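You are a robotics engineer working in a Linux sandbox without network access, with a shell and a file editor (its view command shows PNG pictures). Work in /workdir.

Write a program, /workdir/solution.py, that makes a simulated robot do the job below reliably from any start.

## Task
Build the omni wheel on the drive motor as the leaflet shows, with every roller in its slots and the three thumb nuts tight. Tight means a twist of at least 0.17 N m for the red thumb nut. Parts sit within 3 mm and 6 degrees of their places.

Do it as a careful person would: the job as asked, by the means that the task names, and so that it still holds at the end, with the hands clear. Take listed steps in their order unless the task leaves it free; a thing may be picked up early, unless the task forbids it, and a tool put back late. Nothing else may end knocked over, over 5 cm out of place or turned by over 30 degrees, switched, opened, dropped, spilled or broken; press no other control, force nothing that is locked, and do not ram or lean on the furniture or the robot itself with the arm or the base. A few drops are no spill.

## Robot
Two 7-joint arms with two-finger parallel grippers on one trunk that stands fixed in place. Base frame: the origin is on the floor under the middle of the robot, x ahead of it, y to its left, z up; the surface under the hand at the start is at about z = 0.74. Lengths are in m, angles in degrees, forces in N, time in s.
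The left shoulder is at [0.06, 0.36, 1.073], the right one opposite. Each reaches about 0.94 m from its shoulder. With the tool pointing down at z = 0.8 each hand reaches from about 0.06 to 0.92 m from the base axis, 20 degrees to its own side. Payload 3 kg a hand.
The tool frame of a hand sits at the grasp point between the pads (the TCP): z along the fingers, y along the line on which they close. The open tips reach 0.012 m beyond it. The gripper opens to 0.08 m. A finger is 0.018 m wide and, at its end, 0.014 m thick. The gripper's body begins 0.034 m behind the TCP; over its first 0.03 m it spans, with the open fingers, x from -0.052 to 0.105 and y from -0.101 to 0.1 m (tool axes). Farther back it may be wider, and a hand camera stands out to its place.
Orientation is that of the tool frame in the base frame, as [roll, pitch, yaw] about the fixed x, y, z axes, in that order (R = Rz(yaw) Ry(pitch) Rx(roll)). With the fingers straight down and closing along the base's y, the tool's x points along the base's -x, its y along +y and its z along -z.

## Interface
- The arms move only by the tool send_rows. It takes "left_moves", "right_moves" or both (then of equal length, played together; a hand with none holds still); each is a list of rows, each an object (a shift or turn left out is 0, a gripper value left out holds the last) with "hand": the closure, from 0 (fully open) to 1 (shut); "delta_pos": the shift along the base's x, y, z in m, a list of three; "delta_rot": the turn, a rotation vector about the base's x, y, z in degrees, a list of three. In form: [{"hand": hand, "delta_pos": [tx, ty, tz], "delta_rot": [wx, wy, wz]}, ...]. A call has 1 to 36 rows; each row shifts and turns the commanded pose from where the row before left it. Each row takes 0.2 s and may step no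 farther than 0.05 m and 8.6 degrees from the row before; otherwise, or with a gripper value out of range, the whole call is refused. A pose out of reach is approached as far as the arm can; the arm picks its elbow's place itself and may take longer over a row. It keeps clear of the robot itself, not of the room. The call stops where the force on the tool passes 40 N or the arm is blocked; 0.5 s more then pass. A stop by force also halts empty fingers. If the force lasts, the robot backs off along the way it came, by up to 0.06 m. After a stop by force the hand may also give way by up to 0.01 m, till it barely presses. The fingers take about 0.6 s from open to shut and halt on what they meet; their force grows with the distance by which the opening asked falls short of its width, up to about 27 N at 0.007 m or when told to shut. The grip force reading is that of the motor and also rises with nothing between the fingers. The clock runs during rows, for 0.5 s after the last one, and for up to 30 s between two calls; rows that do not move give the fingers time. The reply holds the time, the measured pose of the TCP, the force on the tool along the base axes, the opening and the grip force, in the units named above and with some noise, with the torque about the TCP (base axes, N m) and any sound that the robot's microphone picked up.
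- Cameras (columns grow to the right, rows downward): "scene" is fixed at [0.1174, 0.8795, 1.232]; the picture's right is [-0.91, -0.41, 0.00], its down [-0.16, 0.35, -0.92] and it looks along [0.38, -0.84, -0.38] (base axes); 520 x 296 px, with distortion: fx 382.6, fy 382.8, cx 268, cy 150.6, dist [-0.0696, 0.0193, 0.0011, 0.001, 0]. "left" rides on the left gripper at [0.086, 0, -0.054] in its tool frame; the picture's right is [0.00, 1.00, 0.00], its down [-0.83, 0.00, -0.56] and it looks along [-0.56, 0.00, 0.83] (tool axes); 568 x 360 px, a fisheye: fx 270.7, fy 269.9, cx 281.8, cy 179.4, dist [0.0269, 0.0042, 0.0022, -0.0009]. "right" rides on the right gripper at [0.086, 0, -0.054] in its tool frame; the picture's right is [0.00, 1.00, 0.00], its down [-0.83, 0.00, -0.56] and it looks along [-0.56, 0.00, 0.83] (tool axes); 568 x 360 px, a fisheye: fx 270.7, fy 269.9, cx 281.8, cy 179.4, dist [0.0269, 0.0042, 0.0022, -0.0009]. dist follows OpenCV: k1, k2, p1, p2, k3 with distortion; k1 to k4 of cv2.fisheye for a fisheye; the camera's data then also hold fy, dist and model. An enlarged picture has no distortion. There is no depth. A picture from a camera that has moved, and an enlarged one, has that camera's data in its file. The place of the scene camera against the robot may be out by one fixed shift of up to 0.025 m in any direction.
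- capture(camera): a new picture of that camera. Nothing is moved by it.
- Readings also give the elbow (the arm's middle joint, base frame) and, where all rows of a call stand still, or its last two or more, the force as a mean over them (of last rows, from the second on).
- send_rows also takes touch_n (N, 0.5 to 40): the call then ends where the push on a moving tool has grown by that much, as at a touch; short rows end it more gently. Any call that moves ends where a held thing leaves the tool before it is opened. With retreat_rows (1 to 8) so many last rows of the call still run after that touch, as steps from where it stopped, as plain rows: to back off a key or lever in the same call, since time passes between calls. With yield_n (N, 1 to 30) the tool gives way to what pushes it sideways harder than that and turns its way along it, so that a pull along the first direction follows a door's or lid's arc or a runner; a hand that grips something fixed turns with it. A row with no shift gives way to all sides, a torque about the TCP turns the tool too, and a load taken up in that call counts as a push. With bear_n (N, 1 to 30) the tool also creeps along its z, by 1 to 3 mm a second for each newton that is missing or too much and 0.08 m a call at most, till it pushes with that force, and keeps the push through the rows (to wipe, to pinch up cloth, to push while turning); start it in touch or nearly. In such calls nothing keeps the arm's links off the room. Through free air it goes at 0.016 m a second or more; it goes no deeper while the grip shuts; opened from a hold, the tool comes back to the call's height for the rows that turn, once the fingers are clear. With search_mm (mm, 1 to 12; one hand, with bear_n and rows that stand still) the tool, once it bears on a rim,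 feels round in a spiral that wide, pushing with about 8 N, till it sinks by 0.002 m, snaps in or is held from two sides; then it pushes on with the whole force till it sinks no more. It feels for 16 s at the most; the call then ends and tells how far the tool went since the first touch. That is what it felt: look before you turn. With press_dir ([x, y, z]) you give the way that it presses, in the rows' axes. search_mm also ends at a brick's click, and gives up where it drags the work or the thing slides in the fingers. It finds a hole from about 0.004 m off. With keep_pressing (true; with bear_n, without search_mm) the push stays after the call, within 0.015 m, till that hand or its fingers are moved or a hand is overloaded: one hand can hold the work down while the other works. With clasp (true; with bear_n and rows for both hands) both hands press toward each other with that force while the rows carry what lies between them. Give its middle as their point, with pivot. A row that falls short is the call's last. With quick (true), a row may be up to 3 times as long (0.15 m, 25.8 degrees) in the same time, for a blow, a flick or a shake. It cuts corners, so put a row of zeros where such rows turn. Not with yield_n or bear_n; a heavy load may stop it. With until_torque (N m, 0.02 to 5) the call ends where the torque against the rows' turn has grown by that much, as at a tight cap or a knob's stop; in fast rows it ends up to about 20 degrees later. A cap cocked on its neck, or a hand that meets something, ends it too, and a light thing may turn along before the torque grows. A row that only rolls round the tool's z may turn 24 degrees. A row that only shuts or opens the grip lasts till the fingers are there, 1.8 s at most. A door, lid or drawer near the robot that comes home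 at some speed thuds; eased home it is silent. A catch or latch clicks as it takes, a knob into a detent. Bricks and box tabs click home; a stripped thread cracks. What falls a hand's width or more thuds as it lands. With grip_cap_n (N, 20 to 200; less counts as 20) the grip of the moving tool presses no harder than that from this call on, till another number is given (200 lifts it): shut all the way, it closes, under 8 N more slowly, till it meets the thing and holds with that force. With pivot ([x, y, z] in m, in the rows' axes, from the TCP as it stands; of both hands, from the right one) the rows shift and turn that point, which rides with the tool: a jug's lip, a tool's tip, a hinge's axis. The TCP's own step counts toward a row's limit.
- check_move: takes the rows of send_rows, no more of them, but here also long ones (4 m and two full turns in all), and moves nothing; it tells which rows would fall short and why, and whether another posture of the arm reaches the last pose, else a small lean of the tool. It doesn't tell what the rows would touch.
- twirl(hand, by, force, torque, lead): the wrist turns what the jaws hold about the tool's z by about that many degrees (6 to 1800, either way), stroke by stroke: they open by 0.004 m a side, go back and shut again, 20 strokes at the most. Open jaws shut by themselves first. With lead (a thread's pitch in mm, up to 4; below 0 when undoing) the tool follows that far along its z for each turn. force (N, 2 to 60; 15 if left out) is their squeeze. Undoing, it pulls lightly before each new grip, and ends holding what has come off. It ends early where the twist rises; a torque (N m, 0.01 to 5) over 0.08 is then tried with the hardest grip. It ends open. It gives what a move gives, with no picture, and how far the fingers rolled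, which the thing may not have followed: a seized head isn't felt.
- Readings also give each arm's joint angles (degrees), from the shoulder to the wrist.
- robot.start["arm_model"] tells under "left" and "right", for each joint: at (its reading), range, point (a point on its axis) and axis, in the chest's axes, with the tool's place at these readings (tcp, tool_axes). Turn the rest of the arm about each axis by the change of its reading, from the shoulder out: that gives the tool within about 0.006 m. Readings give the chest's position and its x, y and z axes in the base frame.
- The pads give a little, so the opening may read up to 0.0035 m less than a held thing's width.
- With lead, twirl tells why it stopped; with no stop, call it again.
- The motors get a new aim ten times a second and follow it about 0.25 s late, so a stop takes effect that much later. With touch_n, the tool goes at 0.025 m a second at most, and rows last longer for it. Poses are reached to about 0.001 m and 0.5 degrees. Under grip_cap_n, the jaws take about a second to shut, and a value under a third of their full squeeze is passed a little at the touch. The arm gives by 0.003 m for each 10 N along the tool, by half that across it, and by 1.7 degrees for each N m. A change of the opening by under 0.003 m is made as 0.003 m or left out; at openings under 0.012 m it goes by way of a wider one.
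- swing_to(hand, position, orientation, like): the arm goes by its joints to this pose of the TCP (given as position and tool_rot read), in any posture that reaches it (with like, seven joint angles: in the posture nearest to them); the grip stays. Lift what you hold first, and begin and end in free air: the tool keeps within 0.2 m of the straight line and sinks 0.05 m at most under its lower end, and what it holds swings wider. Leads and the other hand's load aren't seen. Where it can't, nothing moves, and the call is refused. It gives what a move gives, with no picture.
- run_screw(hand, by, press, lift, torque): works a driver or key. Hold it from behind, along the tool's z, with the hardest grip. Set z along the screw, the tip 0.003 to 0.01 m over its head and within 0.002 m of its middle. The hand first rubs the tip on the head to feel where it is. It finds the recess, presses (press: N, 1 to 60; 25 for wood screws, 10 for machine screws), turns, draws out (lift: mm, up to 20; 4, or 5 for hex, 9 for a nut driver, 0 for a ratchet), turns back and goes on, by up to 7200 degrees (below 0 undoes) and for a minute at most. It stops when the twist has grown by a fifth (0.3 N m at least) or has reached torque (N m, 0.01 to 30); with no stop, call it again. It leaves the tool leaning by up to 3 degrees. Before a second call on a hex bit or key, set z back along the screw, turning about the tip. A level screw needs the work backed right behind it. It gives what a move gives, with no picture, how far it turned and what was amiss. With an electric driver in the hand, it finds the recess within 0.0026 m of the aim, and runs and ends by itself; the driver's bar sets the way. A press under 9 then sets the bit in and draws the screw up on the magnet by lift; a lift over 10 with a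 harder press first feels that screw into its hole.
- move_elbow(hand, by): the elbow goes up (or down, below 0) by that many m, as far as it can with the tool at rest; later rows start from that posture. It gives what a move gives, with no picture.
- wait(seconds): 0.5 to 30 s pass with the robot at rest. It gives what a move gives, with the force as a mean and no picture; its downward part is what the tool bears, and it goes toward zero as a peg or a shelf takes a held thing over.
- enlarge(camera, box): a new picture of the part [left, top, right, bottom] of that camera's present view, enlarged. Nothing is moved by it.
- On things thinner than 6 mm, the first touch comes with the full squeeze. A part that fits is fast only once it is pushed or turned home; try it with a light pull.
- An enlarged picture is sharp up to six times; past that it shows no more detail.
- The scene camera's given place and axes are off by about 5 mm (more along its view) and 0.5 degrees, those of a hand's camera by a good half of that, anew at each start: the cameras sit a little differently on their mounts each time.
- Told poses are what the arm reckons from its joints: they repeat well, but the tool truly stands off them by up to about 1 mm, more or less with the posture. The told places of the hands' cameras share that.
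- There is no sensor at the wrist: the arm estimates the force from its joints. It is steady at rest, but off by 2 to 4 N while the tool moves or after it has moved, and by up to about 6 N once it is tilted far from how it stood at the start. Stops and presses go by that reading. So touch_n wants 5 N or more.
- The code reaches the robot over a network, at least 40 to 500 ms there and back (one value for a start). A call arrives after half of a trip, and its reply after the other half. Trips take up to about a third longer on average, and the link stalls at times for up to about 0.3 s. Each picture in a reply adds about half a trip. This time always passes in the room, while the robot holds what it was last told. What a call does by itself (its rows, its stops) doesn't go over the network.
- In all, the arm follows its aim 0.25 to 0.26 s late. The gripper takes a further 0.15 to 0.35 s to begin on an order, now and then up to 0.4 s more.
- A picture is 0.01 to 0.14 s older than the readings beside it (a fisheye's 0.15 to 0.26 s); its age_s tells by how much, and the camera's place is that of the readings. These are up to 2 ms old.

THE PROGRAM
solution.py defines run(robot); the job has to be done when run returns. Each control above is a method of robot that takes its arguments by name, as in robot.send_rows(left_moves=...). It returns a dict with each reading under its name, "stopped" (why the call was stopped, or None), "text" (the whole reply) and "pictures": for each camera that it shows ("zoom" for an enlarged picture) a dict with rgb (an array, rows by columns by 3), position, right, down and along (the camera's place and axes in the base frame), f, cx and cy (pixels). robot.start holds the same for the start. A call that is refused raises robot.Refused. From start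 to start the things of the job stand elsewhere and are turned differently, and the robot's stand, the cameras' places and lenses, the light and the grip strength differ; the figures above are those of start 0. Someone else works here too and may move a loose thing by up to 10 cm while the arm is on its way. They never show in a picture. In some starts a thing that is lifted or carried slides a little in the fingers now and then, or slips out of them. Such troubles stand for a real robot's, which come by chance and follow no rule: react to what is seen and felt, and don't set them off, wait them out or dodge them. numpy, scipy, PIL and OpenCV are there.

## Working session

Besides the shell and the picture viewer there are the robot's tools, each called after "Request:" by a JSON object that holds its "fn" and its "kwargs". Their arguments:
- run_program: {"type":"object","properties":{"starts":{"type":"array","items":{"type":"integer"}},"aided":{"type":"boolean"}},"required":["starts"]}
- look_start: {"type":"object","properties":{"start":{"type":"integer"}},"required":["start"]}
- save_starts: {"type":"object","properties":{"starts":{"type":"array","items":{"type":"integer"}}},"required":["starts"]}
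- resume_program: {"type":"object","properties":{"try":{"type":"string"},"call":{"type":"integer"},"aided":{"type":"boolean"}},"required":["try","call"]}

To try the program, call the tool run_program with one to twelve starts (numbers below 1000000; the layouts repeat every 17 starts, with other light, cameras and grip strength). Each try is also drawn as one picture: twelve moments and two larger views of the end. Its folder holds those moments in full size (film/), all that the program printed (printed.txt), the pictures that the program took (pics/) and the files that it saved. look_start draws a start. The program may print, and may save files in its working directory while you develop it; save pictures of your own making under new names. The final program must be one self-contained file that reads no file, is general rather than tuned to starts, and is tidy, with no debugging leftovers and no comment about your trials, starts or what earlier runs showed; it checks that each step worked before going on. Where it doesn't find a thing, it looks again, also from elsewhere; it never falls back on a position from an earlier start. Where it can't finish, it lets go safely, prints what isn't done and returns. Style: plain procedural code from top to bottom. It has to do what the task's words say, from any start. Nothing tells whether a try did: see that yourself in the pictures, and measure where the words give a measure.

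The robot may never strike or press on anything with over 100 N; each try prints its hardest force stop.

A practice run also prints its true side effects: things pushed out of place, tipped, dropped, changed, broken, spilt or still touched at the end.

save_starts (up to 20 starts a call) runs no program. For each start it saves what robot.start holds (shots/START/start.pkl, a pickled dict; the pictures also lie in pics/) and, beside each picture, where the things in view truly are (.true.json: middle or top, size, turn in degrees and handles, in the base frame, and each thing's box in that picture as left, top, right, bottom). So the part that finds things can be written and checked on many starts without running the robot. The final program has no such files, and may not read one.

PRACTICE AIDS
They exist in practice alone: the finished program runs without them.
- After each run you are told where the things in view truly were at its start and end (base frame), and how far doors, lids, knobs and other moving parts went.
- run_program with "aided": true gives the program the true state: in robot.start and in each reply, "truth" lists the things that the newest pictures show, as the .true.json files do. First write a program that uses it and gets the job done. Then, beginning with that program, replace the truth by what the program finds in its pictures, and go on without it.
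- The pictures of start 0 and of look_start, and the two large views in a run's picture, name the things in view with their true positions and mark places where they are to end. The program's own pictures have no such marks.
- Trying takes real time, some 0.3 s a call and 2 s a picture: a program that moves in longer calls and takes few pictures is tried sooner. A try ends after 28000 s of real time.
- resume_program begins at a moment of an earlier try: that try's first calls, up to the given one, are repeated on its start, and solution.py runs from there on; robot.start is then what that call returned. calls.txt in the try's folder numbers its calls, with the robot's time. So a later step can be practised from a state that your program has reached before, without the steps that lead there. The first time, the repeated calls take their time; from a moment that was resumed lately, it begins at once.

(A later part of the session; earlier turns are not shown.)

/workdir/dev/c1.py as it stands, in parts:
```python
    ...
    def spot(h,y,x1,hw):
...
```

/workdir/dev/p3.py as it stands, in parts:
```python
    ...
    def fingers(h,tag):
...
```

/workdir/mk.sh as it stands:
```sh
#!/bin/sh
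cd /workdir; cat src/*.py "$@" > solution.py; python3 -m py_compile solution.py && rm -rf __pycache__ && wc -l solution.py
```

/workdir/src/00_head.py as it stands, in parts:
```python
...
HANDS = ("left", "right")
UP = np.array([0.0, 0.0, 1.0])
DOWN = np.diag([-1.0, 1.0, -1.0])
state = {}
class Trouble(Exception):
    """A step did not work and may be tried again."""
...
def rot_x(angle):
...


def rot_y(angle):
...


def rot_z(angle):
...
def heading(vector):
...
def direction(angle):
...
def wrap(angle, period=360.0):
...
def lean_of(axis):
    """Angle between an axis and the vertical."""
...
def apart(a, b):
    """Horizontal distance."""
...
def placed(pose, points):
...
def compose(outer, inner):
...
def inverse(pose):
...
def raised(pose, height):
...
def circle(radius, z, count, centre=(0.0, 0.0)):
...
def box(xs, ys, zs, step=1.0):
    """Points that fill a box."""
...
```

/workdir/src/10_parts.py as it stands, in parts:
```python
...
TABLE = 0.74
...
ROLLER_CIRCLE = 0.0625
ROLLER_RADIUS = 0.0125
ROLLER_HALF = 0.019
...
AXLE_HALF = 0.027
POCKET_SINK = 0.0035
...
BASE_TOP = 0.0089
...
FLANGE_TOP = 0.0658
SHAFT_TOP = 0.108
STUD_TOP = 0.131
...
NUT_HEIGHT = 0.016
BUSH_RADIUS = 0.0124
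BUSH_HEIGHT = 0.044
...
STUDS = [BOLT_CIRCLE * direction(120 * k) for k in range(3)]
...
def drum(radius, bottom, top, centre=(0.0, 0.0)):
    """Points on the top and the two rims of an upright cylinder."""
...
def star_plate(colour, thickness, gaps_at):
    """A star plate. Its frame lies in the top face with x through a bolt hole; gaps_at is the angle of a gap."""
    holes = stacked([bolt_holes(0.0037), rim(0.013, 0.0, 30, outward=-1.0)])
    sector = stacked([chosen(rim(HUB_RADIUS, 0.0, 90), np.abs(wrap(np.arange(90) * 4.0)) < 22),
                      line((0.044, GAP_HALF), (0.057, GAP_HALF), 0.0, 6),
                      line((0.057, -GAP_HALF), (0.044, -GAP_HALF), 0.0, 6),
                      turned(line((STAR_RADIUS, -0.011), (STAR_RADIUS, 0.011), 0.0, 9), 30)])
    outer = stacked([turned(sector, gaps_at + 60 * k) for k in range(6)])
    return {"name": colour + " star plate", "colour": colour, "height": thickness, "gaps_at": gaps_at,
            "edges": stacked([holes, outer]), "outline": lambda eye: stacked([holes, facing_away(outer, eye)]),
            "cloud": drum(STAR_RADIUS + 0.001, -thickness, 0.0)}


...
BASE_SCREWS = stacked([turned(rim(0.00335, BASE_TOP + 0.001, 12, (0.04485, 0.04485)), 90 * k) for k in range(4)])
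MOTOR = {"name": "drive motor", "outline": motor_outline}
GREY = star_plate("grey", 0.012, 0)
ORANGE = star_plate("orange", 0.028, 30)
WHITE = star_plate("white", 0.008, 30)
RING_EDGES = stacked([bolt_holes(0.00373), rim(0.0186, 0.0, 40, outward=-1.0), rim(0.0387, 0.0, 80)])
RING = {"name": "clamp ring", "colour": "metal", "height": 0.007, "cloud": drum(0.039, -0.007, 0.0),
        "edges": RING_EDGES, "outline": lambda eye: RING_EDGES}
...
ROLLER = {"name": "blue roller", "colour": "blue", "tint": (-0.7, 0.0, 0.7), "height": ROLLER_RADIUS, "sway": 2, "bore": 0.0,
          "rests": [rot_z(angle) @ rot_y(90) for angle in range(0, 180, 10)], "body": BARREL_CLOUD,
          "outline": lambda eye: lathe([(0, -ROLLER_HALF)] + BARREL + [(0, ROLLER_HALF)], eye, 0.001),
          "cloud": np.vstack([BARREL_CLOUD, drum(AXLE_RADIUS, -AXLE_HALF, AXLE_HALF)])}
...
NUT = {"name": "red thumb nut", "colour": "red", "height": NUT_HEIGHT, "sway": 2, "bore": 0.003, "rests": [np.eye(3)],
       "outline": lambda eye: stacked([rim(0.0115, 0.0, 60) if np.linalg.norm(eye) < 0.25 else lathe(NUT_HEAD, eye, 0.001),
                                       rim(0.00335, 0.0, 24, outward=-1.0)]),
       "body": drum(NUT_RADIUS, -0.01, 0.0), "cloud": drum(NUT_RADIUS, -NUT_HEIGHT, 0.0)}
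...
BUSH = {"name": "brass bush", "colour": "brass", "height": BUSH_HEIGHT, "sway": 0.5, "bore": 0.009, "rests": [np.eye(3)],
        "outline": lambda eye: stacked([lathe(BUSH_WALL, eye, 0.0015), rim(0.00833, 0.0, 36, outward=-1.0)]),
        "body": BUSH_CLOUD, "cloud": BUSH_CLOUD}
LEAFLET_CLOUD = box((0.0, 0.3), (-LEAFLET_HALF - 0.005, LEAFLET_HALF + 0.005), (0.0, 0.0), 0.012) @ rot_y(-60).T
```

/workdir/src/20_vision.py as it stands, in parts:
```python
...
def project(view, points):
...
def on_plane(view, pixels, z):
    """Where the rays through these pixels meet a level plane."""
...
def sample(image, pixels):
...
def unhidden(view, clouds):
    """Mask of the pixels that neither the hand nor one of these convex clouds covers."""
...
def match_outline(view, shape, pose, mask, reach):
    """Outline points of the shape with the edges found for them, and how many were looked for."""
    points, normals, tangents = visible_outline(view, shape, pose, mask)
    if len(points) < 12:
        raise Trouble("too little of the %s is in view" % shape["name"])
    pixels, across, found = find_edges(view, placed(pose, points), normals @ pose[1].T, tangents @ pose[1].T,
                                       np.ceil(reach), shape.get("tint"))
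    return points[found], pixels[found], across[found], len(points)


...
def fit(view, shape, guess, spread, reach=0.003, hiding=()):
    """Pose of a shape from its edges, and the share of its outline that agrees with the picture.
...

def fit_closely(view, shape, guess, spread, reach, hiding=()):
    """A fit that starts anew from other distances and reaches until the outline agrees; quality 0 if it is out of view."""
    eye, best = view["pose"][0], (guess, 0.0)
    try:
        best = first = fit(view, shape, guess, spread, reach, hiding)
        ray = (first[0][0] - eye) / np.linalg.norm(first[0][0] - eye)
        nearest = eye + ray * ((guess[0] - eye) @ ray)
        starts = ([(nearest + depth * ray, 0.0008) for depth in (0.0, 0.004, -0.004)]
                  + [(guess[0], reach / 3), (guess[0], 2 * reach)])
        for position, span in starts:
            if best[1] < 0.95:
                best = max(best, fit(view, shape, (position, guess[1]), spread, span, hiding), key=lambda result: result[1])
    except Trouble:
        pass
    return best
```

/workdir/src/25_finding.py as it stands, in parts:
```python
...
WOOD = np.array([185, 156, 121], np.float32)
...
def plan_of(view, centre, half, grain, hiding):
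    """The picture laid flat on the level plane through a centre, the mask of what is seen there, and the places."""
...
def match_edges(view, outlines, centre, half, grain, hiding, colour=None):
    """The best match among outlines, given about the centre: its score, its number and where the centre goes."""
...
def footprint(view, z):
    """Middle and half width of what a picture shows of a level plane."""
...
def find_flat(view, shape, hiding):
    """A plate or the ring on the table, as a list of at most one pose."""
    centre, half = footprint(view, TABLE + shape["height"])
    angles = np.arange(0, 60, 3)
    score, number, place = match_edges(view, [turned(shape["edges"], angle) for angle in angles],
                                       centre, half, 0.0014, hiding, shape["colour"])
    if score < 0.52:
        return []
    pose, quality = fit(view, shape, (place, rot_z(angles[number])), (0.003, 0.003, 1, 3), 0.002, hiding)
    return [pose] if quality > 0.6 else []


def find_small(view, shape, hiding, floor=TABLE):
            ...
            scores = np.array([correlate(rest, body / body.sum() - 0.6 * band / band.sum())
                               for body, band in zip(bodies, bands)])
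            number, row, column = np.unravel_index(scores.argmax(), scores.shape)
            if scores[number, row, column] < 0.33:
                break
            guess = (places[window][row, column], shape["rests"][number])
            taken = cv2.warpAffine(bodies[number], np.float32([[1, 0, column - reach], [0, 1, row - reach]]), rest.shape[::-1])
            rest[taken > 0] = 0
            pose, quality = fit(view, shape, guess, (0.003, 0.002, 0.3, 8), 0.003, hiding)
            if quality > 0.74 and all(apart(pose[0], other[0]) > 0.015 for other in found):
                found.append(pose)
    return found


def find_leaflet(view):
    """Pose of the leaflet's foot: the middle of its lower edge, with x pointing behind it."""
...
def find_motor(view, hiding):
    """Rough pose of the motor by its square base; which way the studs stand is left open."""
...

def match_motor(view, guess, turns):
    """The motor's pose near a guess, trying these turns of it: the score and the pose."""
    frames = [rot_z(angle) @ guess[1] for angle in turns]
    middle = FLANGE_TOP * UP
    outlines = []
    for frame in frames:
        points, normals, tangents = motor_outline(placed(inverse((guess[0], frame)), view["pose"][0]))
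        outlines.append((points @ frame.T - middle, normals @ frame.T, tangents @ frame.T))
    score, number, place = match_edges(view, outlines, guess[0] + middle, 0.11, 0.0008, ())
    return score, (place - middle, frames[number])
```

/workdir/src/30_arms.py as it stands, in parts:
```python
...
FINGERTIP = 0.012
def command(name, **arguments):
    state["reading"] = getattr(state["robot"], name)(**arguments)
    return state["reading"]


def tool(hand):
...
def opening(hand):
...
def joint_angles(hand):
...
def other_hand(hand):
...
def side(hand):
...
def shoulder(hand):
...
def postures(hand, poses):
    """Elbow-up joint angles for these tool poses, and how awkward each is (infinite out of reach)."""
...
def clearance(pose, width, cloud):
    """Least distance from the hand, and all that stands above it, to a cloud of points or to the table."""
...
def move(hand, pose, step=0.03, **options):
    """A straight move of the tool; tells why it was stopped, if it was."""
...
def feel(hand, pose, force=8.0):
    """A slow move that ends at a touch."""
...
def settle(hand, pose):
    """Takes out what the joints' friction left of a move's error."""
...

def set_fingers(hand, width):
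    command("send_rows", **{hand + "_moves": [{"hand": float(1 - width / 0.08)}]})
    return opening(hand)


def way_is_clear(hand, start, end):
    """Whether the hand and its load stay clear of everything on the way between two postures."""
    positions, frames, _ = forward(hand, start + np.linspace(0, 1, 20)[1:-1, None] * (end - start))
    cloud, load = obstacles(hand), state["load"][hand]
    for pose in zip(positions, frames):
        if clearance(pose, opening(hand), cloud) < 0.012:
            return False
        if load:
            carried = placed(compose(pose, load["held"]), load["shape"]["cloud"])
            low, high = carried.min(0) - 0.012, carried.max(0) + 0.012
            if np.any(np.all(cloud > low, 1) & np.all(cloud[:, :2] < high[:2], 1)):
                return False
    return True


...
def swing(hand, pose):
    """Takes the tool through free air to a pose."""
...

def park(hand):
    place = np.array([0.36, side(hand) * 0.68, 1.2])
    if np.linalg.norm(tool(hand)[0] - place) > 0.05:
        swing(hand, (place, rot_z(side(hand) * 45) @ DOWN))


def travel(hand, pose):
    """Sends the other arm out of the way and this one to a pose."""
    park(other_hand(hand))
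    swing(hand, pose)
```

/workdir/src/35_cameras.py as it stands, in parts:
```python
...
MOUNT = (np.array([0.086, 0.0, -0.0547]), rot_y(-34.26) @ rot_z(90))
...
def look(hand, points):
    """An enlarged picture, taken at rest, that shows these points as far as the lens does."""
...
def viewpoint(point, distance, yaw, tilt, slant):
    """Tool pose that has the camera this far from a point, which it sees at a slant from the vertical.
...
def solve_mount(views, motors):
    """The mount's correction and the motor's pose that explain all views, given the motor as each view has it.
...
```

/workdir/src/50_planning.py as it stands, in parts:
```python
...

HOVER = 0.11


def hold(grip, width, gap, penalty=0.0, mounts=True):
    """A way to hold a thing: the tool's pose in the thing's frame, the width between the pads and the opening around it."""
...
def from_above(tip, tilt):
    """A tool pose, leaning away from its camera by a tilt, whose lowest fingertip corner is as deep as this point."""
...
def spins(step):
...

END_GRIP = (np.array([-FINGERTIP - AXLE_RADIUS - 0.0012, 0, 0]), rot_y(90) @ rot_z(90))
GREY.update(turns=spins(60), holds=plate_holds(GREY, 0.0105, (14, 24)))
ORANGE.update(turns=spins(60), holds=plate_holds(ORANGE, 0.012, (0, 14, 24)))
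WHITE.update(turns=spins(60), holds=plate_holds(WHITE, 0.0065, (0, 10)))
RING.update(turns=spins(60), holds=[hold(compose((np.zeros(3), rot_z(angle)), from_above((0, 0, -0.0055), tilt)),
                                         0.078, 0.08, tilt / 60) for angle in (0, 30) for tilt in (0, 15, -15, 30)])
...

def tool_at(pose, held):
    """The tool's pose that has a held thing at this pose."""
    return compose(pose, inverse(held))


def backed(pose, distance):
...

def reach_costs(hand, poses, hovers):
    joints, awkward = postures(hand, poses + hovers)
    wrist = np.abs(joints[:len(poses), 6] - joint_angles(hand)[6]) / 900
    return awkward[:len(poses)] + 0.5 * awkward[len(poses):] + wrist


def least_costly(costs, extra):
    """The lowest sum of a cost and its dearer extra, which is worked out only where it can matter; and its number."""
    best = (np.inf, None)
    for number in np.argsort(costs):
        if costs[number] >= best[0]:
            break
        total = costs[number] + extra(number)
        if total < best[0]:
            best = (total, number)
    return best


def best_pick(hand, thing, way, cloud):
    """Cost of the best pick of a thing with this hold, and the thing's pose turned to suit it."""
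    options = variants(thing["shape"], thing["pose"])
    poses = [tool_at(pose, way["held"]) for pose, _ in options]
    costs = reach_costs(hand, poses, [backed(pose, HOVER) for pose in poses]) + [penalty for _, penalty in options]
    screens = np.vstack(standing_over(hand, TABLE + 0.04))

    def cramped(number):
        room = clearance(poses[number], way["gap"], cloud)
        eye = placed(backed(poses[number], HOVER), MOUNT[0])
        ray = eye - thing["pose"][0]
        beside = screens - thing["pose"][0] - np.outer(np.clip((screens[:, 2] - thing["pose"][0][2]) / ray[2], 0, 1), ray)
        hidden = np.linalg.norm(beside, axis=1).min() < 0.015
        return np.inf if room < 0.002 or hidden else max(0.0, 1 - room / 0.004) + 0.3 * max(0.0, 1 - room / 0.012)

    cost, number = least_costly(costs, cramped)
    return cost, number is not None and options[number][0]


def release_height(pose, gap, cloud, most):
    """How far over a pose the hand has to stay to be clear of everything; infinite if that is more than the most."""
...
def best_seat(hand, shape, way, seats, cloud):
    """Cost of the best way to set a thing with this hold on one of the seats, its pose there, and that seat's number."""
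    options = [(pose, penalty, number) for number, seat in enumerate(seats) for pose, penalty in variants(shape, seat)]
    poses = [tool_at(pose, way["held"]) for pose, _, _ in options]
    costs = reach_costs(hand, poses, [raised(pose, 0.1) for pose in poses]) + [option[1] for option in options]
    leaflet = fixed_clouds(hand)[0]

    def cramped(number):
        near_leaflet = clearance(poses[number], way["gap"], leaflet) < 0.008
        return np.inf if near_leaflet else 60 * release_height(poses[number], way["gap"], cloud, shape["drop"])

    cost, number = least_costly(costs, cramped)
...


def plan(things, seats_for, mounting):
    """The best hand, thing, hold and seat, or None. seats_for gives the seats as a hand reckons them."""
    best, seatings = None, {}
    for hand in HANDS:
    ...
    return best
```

```bash
cd /workdir; cp -r src tmp/src_old; python3 - <<'E'
import re
def sub(path, a, b, n=1):
    s=open(path).read(); assert s.count(a)>=1, (path,a); open(path,'w').write(s.replace(a,b) if n==0 else s.replace(a,b,n))
P='src/10_parts.py'
sub(P,'''"height": thickness, "gaps_at": gaps_at,
''','''"height": thickness, "gaps_at": gaps_at, "sway": 2,
''')
sub(P,'''"height": 0.007, "cloud": drum(0.039, -0.007, 0.0),''','''"height": 0.007, "sway": 2, "cloud": drum(0.039, -0.007, 0.0),''')
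sub(P,'''MOTOR = {"name": "drive motor", "outline": motor_outline}''','''MOTOR = {"name": "drive motor", "outline": motor_outline,
         "cloud": np.vstack([circle(0.08, 0.0, 12), circle(0.023, STUD_TOP, 12)])}''')
P='src/25_finding.py'
s=open(P).read()
i=s.index('def match_motor')
s=s[:i]+'''def match_pose(view, shape, guess, turns):
    """The pose of the motor or of a plate within 0.11 m of a guess, trying these turns of it: the score and the pose."""
    frames = [rot_z(angle) @ guess[1] for angle in turns]
    middle = FLANGE_TOP * UP * (shape is MOTOR)
    outlines = []
    for frame in frames:
        points, normals, tangents = shape["outline"](placed(inverse((guess[0], frame)), view["pose"][0]))
        outlines.append((points @ frame.T - middle, normals @ frame.T, tangents @ frame.T))
    score, number, place = match_edges(view, outlines, guess[0] + middle, 0.11, 0.0008, ())
    return score, (place - middle, frames[number])


'''
s=s.replace('''                found.append(pose)
''','''                lowest = max(pose[0][2], centre[2])
                found.append((on_plane(view, project(view, pose[0]), lowest), pose[1]))
''')
open(P,'w').write(s)

P='src/30_arms.py'
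sub(P,'''    state["reading"] = getattr(state["robot"], name)(**arguments)
    return state["reading"]''','''    robot = state["robot"]
    try:
        state["reading"] = getattr(robot, name)(**arguments)
    except robot.Refused as refusal:
        raise Trouble("%s was refused: %s" % (name, refusal))
    return state["reading"]''')
sub(P,'''def set_fingers(hand, width):''','''def wiggle(hand, centre, size):
    """Presses down lightly while circling and turning to and fro about a point, so that a part finds its way in."""
    start = tool(hand)
    poses = [compose((centre - 0.002 * UP + size * direction(angle), rot_z(1200 * size * direction(2 * angle)[1])),
                     (start[0] - centre, start[1])) for angle in range(0, 361, 20)]
    poses = [start] + poses + [raised(start, -0.002)]
    rows = [{"delta_pos": (b[0] - a[0]).tolist(), "delta_rot": Rotation.from_matrix(b[1] @ a[1].T).as_rotvec(degrees=True).tolist()}
            for a, b in zip(poses, poses[1:])]
    command("send_rows", **{hand + "_moves": rows})


def roll(hand, angle, step, sink=0.0, **options):
    """Turns the upright tool about itself, anticlockwise from above; tells why it was stopped, if it was."""
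    count = max(1, int(np.ceil(abs(angle) / step)))
    rows = [{"delta_rot": [0.0, 0.0, float(angle / count)]}] * count
    return command("send_rows", **{hand + "_moves": [{"delta_pos": [0.0, 0.0, -sink]}] * (sink > 0) + rows}, **options)["stopped"]


def rise(hand):
    """Draws the hand back from whatever it is near, until it is well over the studs."""
    position, frame = tool(hand)
    height = TABLE + STUD_TOP + 0.08 - position[2]
    if height > 0.005:
        way = UP if position[2] > TABLE + FLANGE_TOP else frame[:, 2] / frame[2, 2]
        move(hand, (position + height * way, frame), 0.015)


def set_fingers(hand, width):''')
sub(P,'cloud, load = obstacles(hand), state["load"][hand]','cloud, load = obstacles(), state["load"][hand]')
sub(P,'''def park(hand):
    place = np.array([0.36, side(hand) * 0.68, 1.2])
    if np.linalg.norm(tool(hand)[0] - place) > 0.05:
        swing(hand, (place, rot_z(side(hand) * 45) @ DOWN))
''','''def parking(hand):
    return np.array([0.36, side(hand) * 0.68, 1.2]), rot_z(side(hand) * 45) @ DOWN


def parked(hand):
    return np.linalg.norm(tool(hand)[0] - parking(hand)[0]) < 0.05


def park(hand):
    if not parked(hand):
        swing(hand, parking(hand))
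''')
sub(P,'''    park(other_hand(hand))
    swing(hand, pose)
''','''    state["aim"] = (hand, pose)
    park(other_hand(hand))
    swing(hand, pose)


def reach_costs(hand, poses, hovers):
    """How ill each pose suits an arm that comes to it from a pose above. Aims that have failed cost more."""
    joints, awkward = postures(hand, poses + hovers)
    wrist = np.abs(joints[:len(poses), 6] - joint_angles(hand)[6]) / 900
    failures = [sum(arm == hand and apart(aim[0], hover[0]) < 0.025 and np.trace(aim[1].T @ hover[1]) > 2.7
                    for arm, aim in state["failed"]) for hover in hovers]
    return awkward[:len(poses)] + 0.5 * awkward[len(poses):] + wrist + np.array(failures) + 0.6 * parked(hand)


def travel_to_any(poses, hands=HANDS):
    """Takes the hand that suits best to the one of these poses that suits it best, and tells which hand it is."""
    cloud = obstacles()
    cramped = [0.0 if clearance(pose, 0.08, cloud) > 0.015 else np.inf for pose in poses]
    costs = np.array([reach_costs(hand, poses, poses) + cramped for hand in hands])
    if not np.isfinite(costs.min()):
        raise Trouble("no arm reaches there")
    row, column = np.unravel_index(costs.argmin(), costs.shape)
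    travel(hands[row], poses[column])
    return hands[row]
''')
E
cat > src/40_scene.py <<'E'
# ---------------------------------------------------------------- what is known of the table

SHAPES = (ORANGE, GREY, WHITE, RING, ROLLER, NUT, BUSH)
MOTOR_CLOUDS = ([box((-0.065, 0.065), (-0.065, 0.065), (0.0, BASE_TOP), 0.01), drum(0.04, BASE_TOP, FLANGE_TOP),
                 drum(0.008, FLANGE_TOP, SHAFT_TOP)] + [drum(0.003, FLANGE_TOP, STUD_TOP, stud) for stud in STUDS])


def is_flat(shape):
    return "edges" in shape


def cloud_of(thing):
    return placed(thing["pose"], thing["shape"]["cloud"])


def seat_of(part):
    """The place of a part of the wheel, in the base frame."""
    return compose(state["motor"], part["pose"])


def mounted():
    return [part for part in state["parts"] if part["on"]]


def loose(shape):
    return [thing for thing in state["things"] if thing["shape"] is shape]


def forget(thing):
    state["things"] = [other for other in state["things"] if other is not thing]


def on_wheel(pose):
    return pose[0][2] > TABLE + FLANGE_TOP


def lacking(shape):
    """How many things of a shape are still to be mounted but not known to lie anywhere."""
    return max(0, sum(part["shape"] is shape and not part["on"] for part in state["parts"]) - len(loose(shape)))


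def fixed_clouds(parts=None):
    """The leaflet, the motor and the parts on it: those that are mounted unless others are named."""
    if not state["motor"]:
        return []
    return ([placed(state["leaflet"], LEAFLET_CLOUD)] + [placed(state["motor"], cloud) for cloud in MOTOR_CLOUDS]
            + [placed(state["motor"], cloud_of(part)) for part in parts or mounted()])


def obstacles(without=None):
    columns = [drum(0.085, TABLE, shoulder(arm)[2] + 0.08, shoulder(arm)) for arm in HANDS]
    return np.vstack(columns + fixed_clouds() + [cloud_of(thing) for thing in state["things"] if thing is not without])


def standing_over(z):
    """What may hide something at this height from the cameras."""
    return [np.maximum(cloud, [-9, -9, z]) for cloud in fixed_clouds() if cloud[:, 2].max() > z + 0.003]


def take_note(view):
    """Brings the list of loose things up to date with a picture."""
    size = view["image"].shape[0]
    for shape in SHAPES:
        if not loose(shape) and not lacking(shape):
            continue
        hiding = standing_over(TABLE + shape["height"]) + fixed_clouds()[:1]
        if shape is NUT or shape is BUSH:
            hiding += [cloud_of(thing) for thing in loose(ORANGE)]
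        poses = (find_flat if is_flat(shape) else find_small)(view, shape, hiding)
        seen = unhidden(view, hiding)
        for thing in loose(shape):
            replaced = any(is_flat(shape) or apart(pose[0], thing["pose"][0]) < 0.016 for pose in poses)
            if replaced or sample(seen, np.clip(project(view, cloud_of(thing)), 0, size)).all():
                forget(thing)
        state["things"] += [{"shape": shape, "pose": pose} for pose in poses]


def note_bare_table(view):
    """Keeps the places that show nothing but table top, as spots to set things aside."""
    grain = 0.005
    centre, half = footprint(view, TABLE)
    image, seen, places = plan_of(view, centre, half, grain, ())
    shares = image / (image.sum(2, keepdims=True) + 1)
    wood = (np.abs(shares - WOOD / WOOD.sum()).sum(2) < 0.09) & (image.sum(2) > 0.6 * WOOD.sum()) & (seen > 0)
    bare = cv2.erode(wood.astype(np.uint8), np.ones((17, 17), np.uint8), borderValue=0)
    state["bare"] += list(places[::6, ::6][bare[::6, ::6] > 0])


def overview(hand, x, y, height=0.58, far=0.34):
    """A picture of the table from high over a place."""
    frame = rot_y(22) @ DOWN
    travel(hand, (np.array([x, y, TABLE + height]) - frame @ MOUNT[0], frame))
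    set_fingers(hand, 0.08)
    return look(hand, box((x - 0.28, x + far), (y - 0.3, y + 0.3), (TABLE, TABLE)))


def look_down(point, distance, radius, hands=HANDS, yaws=range(-180, 180, 30)):
    """A picture of the surroundings of a point from nearly straight above, and the hand that took it."""
    hand = travel_to_any([viewpoint(point, distance, yaw, 20, 8) for yaw in yaws], hands)
    set_fingers(hand, 0.08)
    return look(hand, circle(radius, point[2], 12, point)), hand


def survey():
    """Looks over the whole table."""
    for hand, y in (("left", 0.42), ("right", 0.03), ("right", -0.33)):
        view = overview(hand, 0.44, y)
        take_note(view)
        note_bare_table(view)


def search():
    """Looks for the things that are lacking: where the last trouble was, over the whole table, then place by place."""
    motor = state["motor"][0]
    places = [state["trouble at"], None] + [motor + 0.13 * direction(angle) for angle in (0, 90, 180, 270)]
    places += [(x, y) for x, sign in ((0.62, 1), (0.36, -1)) for y in sign * np.linspace(-0.55, 0.55, 6)]
    for place in places[0 if state["bare"] else 1:]:
        if not any(lacking(shape) for shape in SHAPES):
            break
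        try:
            if place is None:
                survey()
            else:
                take_note(look_down(np.r_[place[:2], TABLE], 0.36, 0.19)[0])
        except Trouble as trouble:
            recover(trouble)
    state["unfound"] = sum(lacking(shape) for shape in SHAPES)


def find_motor_and_leaflet():
    for x, y, height in ((0.44, 0.05, 0.58), (0.5, -0.05, 0.52), (0.4, 0.12, 0.5), (0.46, -0.15, 0.58)):
        view = overview("right", x, y, height, 0.5)
        leaflet = find_leaflet(view)
        motor = leaflet and find_motor(view, [placed(leaflet, LEAFLET_CLOUD)])
        if motor:
            state.update(leaflet=leaflet, motor=motor)
            return
    raise Trouble("the motor and the leaflet were not found")


def calibrate(hand):
    """Finds how the camera sits on this hand, and the motor's place, from four views of the motor."""
    motor = state["motor"]
    middle, yaws = motor[0] + 0.07 * UP, np.arange(-180, 180, 15)
    joints, awkward = postures(hand, [viewpoint(middle, 0.25, yaw, 0, 27) for yaw in yaws])
    spin, views = 25 * (len(state["failed"]) % 3), []
    for wrist, tilt in ((40, 0), (-45, 0), (-130, 0), (-90, 28)):
        yaw = yaws[np.argmin(np.abs(joints[:, 6] - wrist - spin) + 100 * awkward)]
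        travel(hand, viewpoint(middle, 0.25, yaw, tilt, 27 - 0.6 * tilt))
        views.append(look(hand, motor[0] + np.vstack([circle(0.092, 0, 12), circle(0.035, STUD_TOP, 12)])))
    options = [[match_pose(view, MOTOR, motor, (angle - 2, angle, angle + 2)) for view in views] for angle in (0, 90, 180, 270)]
    best = max(options, key=lambda option: sum(score for score, _ in option))
    poses = [fit(view, MOTOR, guess, (0.003, 0.005, 0.4, 2))[0] for view, (_, guess) in zip(views, best)]
    correction, motor, quality = solve_mount(views, poses)
    if quality < 0.45:
        raise Trouble("the %s camera's views of the motor do not agree" % hand)
    state["mount"][hand], state["motor"] = correction, motor
    state["calibrated"].append(hand)


E
python3 - <<'E'
def sub(path, a, b, n=1):
    s=open(path).read(); assert s.count(a)>=1, (path,a); open(path,'w').write(s.replace(a,b) if n==0 else s.replace(a,b,n))
P='/workdir/src/25_finding.py'
sub(P,'''    pose, quality = fit(view, shape, (place, rot_z(angles[number])), (0.003, 0.003, 1, 3), 0.002, hiding)''','''    pose, quality = try_fit(view, shape, (place, rot_z(angles[number])), (0.003, 0.003, 1, 3), 0.002, hiding)''')
sub(P,'pose, quality = fit(view, shape, guess, (0.003, 0.002, 0.3, 8), 0.003, hiding)','pose, quality = try_fit(view, shape, guess, (0.003, 0.002, 0.3, 8), 0.003, hiding)')
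sub(P,'try_fit','fit',0)
P='/workdir/src/20_vision.py'
sub(P,'''    if len(points) < 12:
        raise Trouble("too little of the %s is in view" % shape["name"])
''','''    if len(points) < 12:
        return np.zeros((0, 3)), np.zeros((0, 2)), np.zeros((0, 2)), 1
''')
s=open(P).read(); i=s.index('def fit_closely')
s=s[:i]+'''def fit_closely(view, shape, guess, spread, reach, hiding=()):
    """A fit that starts anew from other distances and reaches until the outline agrees."""
    eye = view["pose"][0]
    best = fit(view, shape, guess, spread, reach, hiding)
    ray = (best[0][0] - eye) / np.linalg.norm(best[0][0] - eye)
    nearest = eye + ray * ((guess[0] - eye) @ ray)
    starts = [(nearest + depth * ray, 0.0008) for depth in (0.0, 0.004, -0.004)] + [(guess[0], reach / 3), (guess[0], 2 * reach)]
    for position, span in starts:
        if best[1] < 0.95:
            best = max(best, fit(view, shape, (position, guess[1]), spread, span, hiding), key=lambda result: result[1])
    return best


'''
open(P,'w').write(s)
P='/workdir/src/50_planning.py'
s=open(P).read()
s=s.replace('GREY.update(turns','GREY.update(drop=0.002, turns').replace('ORANGE.update(turns','ORANGE.update(drop=0.002, turns').replace('WHITE.update(turns','WHITE.update(drop=0.011, turns')
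i=s.index('RING.update'); j=s.index('def tool_at')
s=s[:i]+'''RING.update(drop=0.003, turns=spins(60),
            holds=[hold(compose((np.zeros(3), rot_z(angle)), from_above((0, 0, -0.0055), tilt)), 0.078, 0.08, abs(tilt) / 60)
                   for angle in (0, 30) for tilt in (0, 15, -15, 30)])
BUSH.update(drop=0.032, turns=spins(15),
            holds=[hold(from_above((0, 0, -0.009 - tilt / 8000), tilt), 2 * BUSH_RADIUS, 0.036, tilt / 60, tilt < 20)
                   for tilt in (0, 15, 30, 42)])
NUT.update(drop=0.002, turns=spins(15),
           holds=[hold(from_above((0, 0, -0.0115 - abs(tilt) / 20000), tilt), 0.024, NUT_GAP, abs(tilt) / 60, tilt == 0)
                  for tilt in (0, 20, -20, 36)])
ROLLER.update(drop=0.004,
              turns=[(rot_x(flip) @ rot_z(lean), abs(lean) / 50) for flip in (0, 180) for lean in (0, 8, -8, 18, -18, 30, -30)],
              holds=[hold(END_GRIP, 2 * ROLLER_HALF, 0.046)]
              + [hold(compose((np.zeros(3), rot_y(-90)), from_above((0, 0, -0.004 - abs(tilt) / 10000), tilt)),
                      2 * ROLLER_RADIUS, 0.034, abs(tilt) / 60, False) for tilt in (0, 15, -15, 30)])


'''+s[j:]
s=s.replace('HOVER = 0.11\n','HOVER = 0.11\nNUT_GAP = 0.034\n')
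s=s.replace('''END_GRIP = (''','''# drop: how far over its place a thing may be let go. turns: the turns that leave it as it is, each with a cost.
END_GRIP = (''')
i=s.index('def reach_costs'); j=s.index('def least_costly'); s=s[:i]+s[j:]
s=s.replace('''def best_pick(hand, thing, way, cloud):''','''def best_pick(hand, thing, way, cloud):''')
s=s.replace('''    screens = np.vstack(standing_over(hand, TABLE + 0.04))
''','''    screens = cloud[cloud[:, 2] > max(TABLE + 0.05, thing["pose"][0][2] + 0.06)]
''')
s=s.replace('fixed_clouds(hand)[0]','fixed_clouds()[0]')
i=s.index('def plan(')
s=s[:i]+'''def plan(things, seats, mounting):
    """The best hand, thing and hold with which to bring one of these like things to one of the seats, or None."""
    best, seatings = None, {}
    for thing in things:
        cloud = obstacles(thing)
        for hand in HANDS:
            for kind, way in enumerate(thing["shape"]["holds"]):
                if mounting and not way["mounts"]:
                    continue
                if (hand, kind) not in seatings:
                    seatings[hand, kind] = best_seat(hand, thing["shape"], way, seats, cloud)[0]
                cost = (seatings[hand, kind] - 0.6 * parked(hand) + way["penalty"] - 3 * on_wheel(thing["pose"])
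                        + 4 * min(0.2, apart(thing["pose"][0], state["motor"][0])))
                if cost < (best["cost"] if best else np.inf):
                    pick_cost, pose = best_pick(hand, thing, way, cloud)
                    if cost + pick_cost < (best["cost"] if best else np.inf):
                        best = {"cost": cost + pick_cost, "hand": hand, "thing": thing, "way": way, "pose": pose,
                                "tries": 2 * mounting}
    return best


def spare_seats(shape, near):
    """Poses on the bare table, close to a place, where a thing is out of the way and easy to take again."""
    radius = np.linalg.norm(shape["cloud"][:, :2], axis=1).max() if is_flat(shape) else AXLE_HALF
    cloud = obstacles()
    spots = [spot for spot in state["bare"] if 0.3 < spot[0] < 0.7 and abs(spot[1]) < 0.6
             and apart(spot, state["motor"][0]) > 0.18 + radius and placed(inverse(state["leaflet"]), spot)[0] < -0.07 - radius]
    rooms = [np.linalg.norm(cloud[:, :2] - spot[:2], axis=1).min() - radius for spot in spots]
    costs = [apart(spot, near) + 12 * max(0.0, 0.035 - room) if room > 0.008 else np.inf for spot, room in zip(spots, rooms)]
    frames = [rot_z(angle) @ rot_y(90) for angle in (0, 60, 120)] if shape is ROLLER else [np.eye(3)]
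    return [(spots[number] + shape["height"] * UP, frame)
            for number in np.argsort(costs)[:12:3] if np.isfinite(costs[number]) for frame in frames]


def trapped(thing):
    """Whether the finished wheel would leave no easy way to take this loose thing."""
    cloud = np.vstack(fixed_clouds(state["parts"]))
    return (apart(thing["pose"][0], state["motor"][0]) < 0.19
            and all(best_pick(hand, thing, way, cloud)[0] + way["penalty"] - 0.6 * parked(hand) > 1.2
                    for way in thing["shape"]["holds"] for hand in HANDS))


def in_the_way(shape):
    """The loose things that have to be moved aside before one of this shape is mounted."""
    others = [thing for thing in state["things"] if thing["shape"] is not shape]
    found = [thing for thing in others if on_wheel(thing["pose"]) or (shape is GREY and trapped(thing))]
    for plate in loose(shape) if is_flat(shape) else ():
        radius = np.linalg.norm(shape["cloud"][:, :2], axis=1).max()
        found += [thing for thing in others if not is_flat(thing["shape"])
                  and np.linalg.norm((cloud_of(thing) - plate["pose"][0])[:, :2], axis=1).min() < radius]
    return found


def choices(parts):
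    """Picks that bring one of these like parts nearer to its place, the most fitting first; None for those that fail."""
    shape = parts[0]["shape"]
    neighbours = [thing for thing in state["things"] if thing["shape"] is not shape
                  and any(apart(thing["pose"][0], other["pose"][0]) < 0.12 for other in loose(shape))]
    for thing in in_the_way(shape) + [None] + loose(shape) + neighbours:
        if thing is None:
            yield plan(loose(shape), [seat_of(part) for part in parts], True)
        else:
            seats = spare_seats(thing["shape"], thing["pose"][0])
            yield seats and plan([thing], seats, False)


'''
open(P,'w').write(s)
E
cat > src/60_handling.py <<'E'
# ---------------------------------------------------------------- picking and setting down

def around(shape, pose, margin=0.012):
    """The corners of a box around a thing, to frame a picture."""
    cloud = placed(pose, shape["cloud"])
    return box(*zip(cloud.min(0) - [margin, margin, 0], cloud.max(0) + [margin, margin, 0]))


def refit(view, shape, guess, spread, reach):
    """A close fit that leaves out what the motor and its parts hide."""
    return fit_closely(view, shape, guess, spread, reach, standing_over(placed(guess, shape["cloud"])[:, 2].max()))


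def locate(hand, thing, reach):
    """Takes a picture of a loose thing and sets its pose right; forgets it if it is not there."""
    shape = thing["shape"]
    view = look(hand, around(shape, thing["pose"]))
    pose, quality = refit(view, shape, thing["pose"], (0.004, 0.004, shape["sway"], 8), reach)
    if quality < 0.6:
        forget(thing)
        raise Trouble("the %s is not where it was" % shape["name"])
    thing["pose"] = pose


def pick(choice):
    """Takes a loose thing in the chosen way and lifts it."""
    hand, thing, way = choice["hand"], choice["thing"], choice["way"]
    shape = thing["shape"]
    thing["pose"] = choice["pose"]
    travel(hand, backed(tool_at(thing["pose"], way["held"]), HOVER))
    set_fingers(hand, way["gap"])
    for distance, reach in ((0.035, 0.006), (0.0, 0.002)):
        locate(hand, thing, reach)
        grip = tool_at(thing["pose"], way["held"])
        if clearance(grip, way["gap"], obstacles(thing)) < 0.0005:
            raise Trouble("there is no room to grip the %s that way" % shape["name"])
        if move(hand, backed(grip, distance), 0.015) if distance else feel(hand, grip):
            forget(thing)
            raise Trouble("the fingers met something over the %s" % shape["name"])
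    settle(hand, grip)
    width = set_fingers(hand, 0.0)
    forget(thing)
    if not -0.005 < width - way["width"] < 0.004:
        set_fingers(hand, max(way["gap"], min(0.08, width + 0.008)))
        raise Trouble("the grip on the %s closed to %.1f mm" % (shape["name"], 1000 * width))
    state["load"][hand] = {"shape": shape, "held": compose(inverse(tool(hand)), thing["pose"]), "way": way, "width": width,
                           "tries": choice["tries"]}
    move(hand, raised(tool(hand), 0.008), 0.004)
    check_load(hand)
    if on_wheel(thing["pose"]):
        rise(hand)
    else:
        move(hand, backed(raised(grip, 0.008), HOVER))
    check_load(hand)
    if is_flat(shape) and abs(thing["pose"][0][2] - shape["height"] - TABLE) < 0.003:
        state["bare"].append(np.r_[thing["pose"][0][:2], TABLE])


def check_load(hand):
    load = state["load"][hand]
    if opening(hand) < load["width"] - 0.004:
        raise Trouble("the %s slipped out of the fingers" % load["shape"]["name"])


def measure_load(hand, more=()):
    """Sees how the thing lies in the fingers. The picture shows more points too, and is returned."""
    load = state["load"][hand]
    view = look(hand, np.vstack([around(load["shape"], compose(tool(hand), load["held"]), 0.004), *more]))
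    check_load(hand)
    pose, quality = fit_closely(view, load["shape"], compose(view["tool"], load["held"]), (0.002, 0.002, 4, 3), 0.003)
    if quality < 0.55:
        raise Trouble("the %s is not seen well in the fingers" % load["shape"]["name"])
    load["held"] = compose(inverse(view["tool"]), pose)
    return view


def let_go(hand, pose):
    """Opens the fingers and draws them up. The load becomes a loose thing at this pose, which is returned."""
    load = state["load"][hand]
    set_fingers(hand, load["way"]["gap"])
    thing = {"shape": load["shape"], "pose": pose}
    state["load"][hand] = None
    state["things"].append(thing)
    move(hand, raised(tool(hand), 0.012), 0.006)
    move(hand, raised(tool(hand), 0.075))
    return thing


def set_aside(hand):
    """Sets the load down on a bare spot of the table."""
    load = state["load"][hand]
    seats = spare_seats(load["shape"], tool(hand)[0])
    seat = seats and best_seat(hand, load["shape"], load["way"], seats, obstacles())[1]
    if not seat:
        raise Trouble("no place was found to set the %s down" % load["shape"]["name"])
    travel(hand, raised(tool_at(seat, load["way"]["held"]), 0.1))
    if load["tries"] == 0:
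        load["tries"] -= 1
        measure_load(hand)
    goal = tool_at(seat, load["held"])
    if not move(hand, raised(goal, 0.03), 0.015):
        feel(hand, raised(goal, min(0.02, release_height(goal, load["way"]["gap"], obstacles(), 0.02))), 6)
    check_load(hand)
    locate(hand, let_go(hand, seat), 0.006)


E
cat > src/70_steps.py <<'E'
# ---------------------------------------------------------------- the wheel

NUT_STARTED = 0.1422


def wheel_parts():
    """The parts in the leaflet's order, with their places in the motor's frame. Like parts share a step."""
    z = FLANGE_TOP
    steps = [(BUSH, [((z + BUSH_HEIGHT) * UP, np.eye(3))])]
    for shape in (GREY, ORANGE, WHITE, RING):
        z += shape["height"]
        steps.append((shape, [(z * UP, np.eye(3))]))
        if shape is GREY or shape is ORANGE:
            steps.append((ROLLER, [(ROLLER_CIRCLE * direction(angle) + (z - POCKET_SINK) * UP, rot_z(angle + 90) @ rot_y(90))
                                   for angle in shape["gaps_at"] + 60 * np.arange(6)]))
    steps.append((NUT, [(stud + NUT_STARTED * UP, np.eye(3)) for stud in STUDS]))
    return [{"shape": shape, "pose": pose, "step": step, "on": False, "tightened": 0}
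            for step, (shape, poses) in enumerate(steps) for pose in poses]


def next_parts():
    """The parts of the first step that is not complete."""
    missing = [part for part in state["parts"] if not part["on"]]
    return [part for part in missing if part["step"] == missing[0]["step"]]


def top_plate():
    """The uppermost plate or ring on the motor, or else the motor itself."""
    bare = {"shape": MOTOR, "pose": (np.zeros(3), np.eye(3)), "step": -1}
    return ([bare] + [part for part in mounted() if is_flat(part["shape"])])[-1]


def shift_motor(part, pose):
    """Takes the motor to stand where a part of it is seen at this pose."""
    state["motor"] = (np.r_[pose[0][:2], TABLE], rot_z(heading((pose[1] @ part["pose"][1].T)[:, 0])))


def track(view, hiding=()):
    """Follows the motor, which may slide on the table, by its uppermost plate. Tells whether that is in its place."""
    plate = top_plate()
    guess = seat_of(plate)
    covers = fixed_clouds()[1 + len(MOTOR_CLOUDS):] if plate["shape"] is MOTOR else standing_over(guess[0][2])
    pose, quality = fit_closely(view, plate["shape"], guess, (0.002, 0.001, 0.4, 1.5), 0.003, covers + list(hiding))
    found = quality > 0.55 and abs(pose[0][2] - guess[0][2]) < 0.003
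    if found:
        shift_motor(plate, pose)
    return found


def inspect(view, part):
    """Whether a part is seen in its place, and its pose if it is seen there or near."""
    shape, seat = part["shape"], seat_of(part)
    pose, quality = refit(view, shape, seat, (0.002, 0.003, 3, 3), 0.004)
    if quality < 0.65:
        return False, None
    sideways, height, lean = (0.004, 0.002, 1.5) if is_flat(shape) else (0.002, 0.003, 5.0)
    return (apart(pose[0], seat[0]) < sideways and abs(pose[0][2] - seat[0][2]) < height
            and lean_of(seat[1].T @ pose[1][:, 2]) < lean), pose


def check_wheel(hands=HANDS):
    """Finds the motor anew and sees which of the small parts over its uppermost plate are in their places."""
    plate = top_plate()
    unsure = [part for part in state["parts"] if part["step"] == plate["step"] + 1 and not is_flat(part["shape"])]
    yaws, sightings = np.arange(-180, 180, 30), []
    for _ in range(3):
        centre = state["motor"][0] + max(FLANGE_TOP, plate["pose"][0][2]) * UP
        view, hand = look_down(centre, 0.2, 0.09, hands, yaws)
        yaws = yaws[np.abs(wrap(yaws - heading(-view["tool"][1][:, 0]))) > 40]
        if not track(view):
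            wide = look_down(centre, 0.38, 0.2, (hand,))[0]
            score, pose = match_pose(wide, plate["shape"], seat_of(plate), np.arange(-28, 29, 2))
            if score > 0.3:
                shift_motor(plate, pose)
            continue
        sightings = [(part, *inspect(view, part)) for part in unsure]
        for part, seated, _ in sightings:
            if seated and not part["on"]:
                count_as_mounted(part)
        unsure = [part for part, seated, pose in sightings if not seated and (pose or part["on"])]
        if not unsure:
            state["doubt"] = False
            return
    if not sightings:
        raise Trouble("the motor was not found again")
    for part, seated, pose in sightings:
        if not seated and part["on"]:
            part.update(on=False, tightened=0)
            state["things"] += [{"shape": part["shape"], "pose": pose}] if pose else []
    state["doubt"] = False
    raise Trouble("a %s is not in its place" % unsure[0]["shape"]["name"])


def count_as_mounted(part):
    part["on"] = True
    for thing in loose(part["shape"]):
        if on_wheel(thing["pose"]) and apart(thing["pose"][0], seat_of(part)[0]) < 0.02:
            forget(thing)


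def lower(hand, seat, entry):
    """Brings the load down onto its seat, which it begins to enter this far above, as far as the hand has room."""
    load = state["load"][hand]
    move(hand, raised(tool_at(seat, load["held"]), entry + 0.016), 0.012)
    measure_load(hand)
    goal = tool_at(seat, load["held"])
    drop = release_height(goal, load["way"]["gap"], obstacles(), load["shape"]["drop"] + 0.004)
    if not np.isfinite(drop):
        raise Trouble("the hand has no room to put the %s on" % load["shape"]["name"])
    if not feel(hand, raised(goal, entry + 0.004)):
        settle(hand, raised(goal, entry + 0.004))
    for size in (0.0, 0.0012, 0.002, 0.002):
        if size:
            wiggle(hand, seat[0], size)
        feel(hand, raised(goal, drop))
        check_load(hand)
        short = tool(hand)[0][2] - goal[0][2] - drop
        if short < 0.002:
            return
    if short > 0.0035:
        raise Trouble("the %s does not go down" % load["shape"]["name"])


def press_home(hand, pose):
    """Works a plate that hangs on the rollers' ends down, with the open fingers on either side of its hub."""
    travel_to_any([(pose[0] + 0.05 * UP, rot_z(heading(pose[1][:, 0]) + angle) @ DOWN) for angle in range(30, 360, 60)], (hand,))
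    set_fingers(hand, 0.072)
    goal = (np.r_[pose[0][:2], pose[0][2] + FINGERTIP - 0.009], tool(hand)[1])
    for size in (0.001, 0.002):
        feel(hand, goal)
        wiggle(hand, pose[0], size)
    feel(hand, goal)
    move(hand, raised(tool(hand), 0.1))


def put_on(hand, parts):
    """Mounts the load as one of these like parts and sees that it is in its place."""
    load = state["load"][hand]
    shape = load["shape"]
    load["tries"] -= 1
    _, seat, number = best_seat(hand, shape, load["way"], [seat_of(part) for part in parts], obstacles())
    if not seat:
        raise Trouble("no way was found to mount the %s" % shape["name"])
    part, place = parts[number], compose(inverse(state["motor"]), seat)
    entry = 0.016 if shape is ROLLER else STUD_TOP + shape["height"] - place[0][2]
    travel(hand, raised(tool_at(seat, load["way"]["held"]), max(entry + 0.035, STUD_TOP + 0.04 - place[0][2])))
    state["doubt"] = True
    below = [] if is_flat(shape) else [placed(seat_of(top_plate()), 0.8 * top_plate()["shape"]["cloud"])]
    view = measure_load(hand, below)
    if below and not track(view, [placed(compose(view["tool"], load["held"]), shape["cloud"])]):
        raise Trouble("the motor is not where it was")
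    seat = compose(state["motor"], place)
    lower(hand, seat, entry)
    thing = let_go(hand, seat)
    for _ in range(3 if is_flat(shape) else 1):
        seated, pose = inspect(look(hand, around(shape, seat)), part)
        if seated:
            count_as_mounted(part)
            state["doubt"] = False
            return
        thing["pose"] = pose or seat
        if pose and is_flat(shape) and shape is not GREY:
            press_home(hand, pose)
        if is_flat(shape):
            look_down(seat[0], 0.2, 0.09, (hand,))
    raise Trouble("the %s is not seen in its place" % shape["name"])


def tighten(nut):
    """Screws a nut down stroke by stroke, until two strokes in a row meet the full twist at once."""
    hand = travel_to_any([(seat_of(nut)[0] + 0.045 * UP, rot_z(yaw) @ DOWN) for yaw in range(-180, 180, 30)])
    state["doubt"] = True
    seated_top = top_plate()["pose"][0][2] + NUT_HEIGHT
    firm = 0
    for _ in range(26):
        set_fingers(hand, NUT_GAP)
        if firm == 2:
            nut["tightened"] += 1
            state["doubt"] = False
            move(hand, raised(tool(hand), 0.06), 0.012)
            return
        roll(hand, 100 - side(hand) * (joint_angles(hand)[6] + 45), 23.9)
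        pose, quality = fit_closely(look(hand, around(NUT, seat_of(nut))), NUT, seat_of(nut), (0.003, 0.003, 1, 8), 0.003)
        if quality < 0.65:
            raise Trouble("the nut is not seen on its stud")
        state["motor"] = (state["motor"][0] + (pose[0] - seat_of(nut)[0]) * [1, 1, 0], state["motor"][1])
        nut["pose"] = (np.r_[nut["pose"][0][:2], pose[0][2] - TABLE], nut["pose"][1])
        grip = (pose[0], rot_z(heading(-tool(hand)[1][:, 0])) @ DOWN)
        if feel(hand, grip) if tool(hand)[0][2] - pose[0][2] > 0.005 else move(hand, grip):
            raise Trouble("the fingers met something over the nut")
        if abs(set_fingers(hand, 0.0) - 0.0235) > 0.003:
            set_fingers(hand, NUT_GAP)
            raise Trouble("the fingers did not close on the nut")
        if nut["pose"][0][2] < seated_top + 0.0013:
            firm = firm + 1 if roll(hand, -42, 6, until_torque=0.23) else 0
            roll(hand, -140, 15, until_torque=0.4)
        else:
            roll(hand, -190, 23.9, 0.001)
    set_fingers(hand, NUT_GAP)
    raise Trouble("the nut does not get tight")


# ---------------------------------------------------------------- the job

def fetch(parts):
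    """Picks up one of these like parts, or else a thing that has to be moved aside first."""
    shape = parts[0]["shape"]
    if lacking(shape) == len(parts) or sum(lacking(other) for other in SHAPES) > state["unfound"]:
        search()
    choice = next(filter(None, choices(parts)), None)
    if not choice:
        state["doubt"] = True
        raise Trouble("no %s was found that a hand can take" % shape["name"])
    if choice["tries"] and is_flat(shape) and not on_wheel(choice["pose"]):
        check_wheel((choice["hand"],))
    pick(choice)


def advance():
    """Does the next piece of work; tells whether the job is done."""
    parts = next_parts()
    holders = [hand for hand in HANDS if state["load"][hand]]
    slack = [part for part in mounted() if part["shape"] is NUT and part["tightened"] < (1 if parts else 2)]
    covered = any(is_flat(thing["shape"]) and on_wheel(thing["pose"]) for thing in state["things"])
    if len(state["calibrated"]) < 2:
        if not state["calibrated"] or state["failed"]:
            find_motor_and_leaflet()
        calibrate("left" if state["calibrated"] else "right")
    elif holders and state["load"][holders[0]]["tries"] > 0:
        put_on(holders[0], parts)
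    elif holders:
        set_aside(holders[0])
    elif state["doubt"] and not covered:
        check_wheel()
    elif slack:
        tighten(slack[0])
    elif parts:
        fetch(parts)
    else:
        check_wheel()
        return True
    return False


def recover(trouble):
    """Remembers which aim failed, sees what the hands still hold and lifts them clear."""
    print("Trying again:", trouble)
    state["failed"].append(state["aim"])
    state["trouble at"] = tool(state["aim"][0])[0]
    for hand in HANDS:
        load = state["load"][hand]
        if load and opening(hand) < load["width"] - 0.004:
            state["load"][hand] = None
        rise(hand)


def withdraw():
    """Sets down what the hands still hold and takes them away from the work."""
    for hand in HANDS:
        for _ in range(4):
            try:
                if state["load"][hand]:
                    set_aside(hand)
                park(hand)
                break
            except Trouble as trouble:
                recover(trouble)


def progress():
    return len(state["calibrated"]) + sum(part["on"] + part["tightened"] for part in state["parts"])


def run(robot):
    state.update({"robot": robot, "reading": robot.start, "mount": {hand: np.zeros(6) for hand in HANDS}, "calibrated": [],
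                  "motor": None, "leaflet": None, "parts": wheel_parts(), "things": [], "bare": [], "unfound": 0,
                  "load": {hand: None for hand in HANDS}, "doubt": False, "failed": [], "trouble at": None})
    state["aim"] = ("right", tool("right"))
    rows = [{"delta_pos": [0.0, 0.0, 0.04]}] * 4
    command("send_rows", left_moves=rows, right_moves=rows)
    work()


def work():
    done, best, idle = False, 0, 0
    while not done and idle < 30:
        try:
            done = advance()
        except Trouble as trouble:
            recover(trouble)
        idle += 1
        if progress() > best:
            best, idle, state["failed"] = progress(), 0, []
    withdraw()
    if not done:
        undone = [part["shape"]["name"] + (" (not tight)" if part["on"] else "") for part in state["parts"]
                  if not part["on"] or (part["shape"] is NUT and not part["tightened"])]
        print("Not done:", ", ".join(undone) or "the last check of the wheel")
E
./mk.sh
```

```text
1634 solution.py
```

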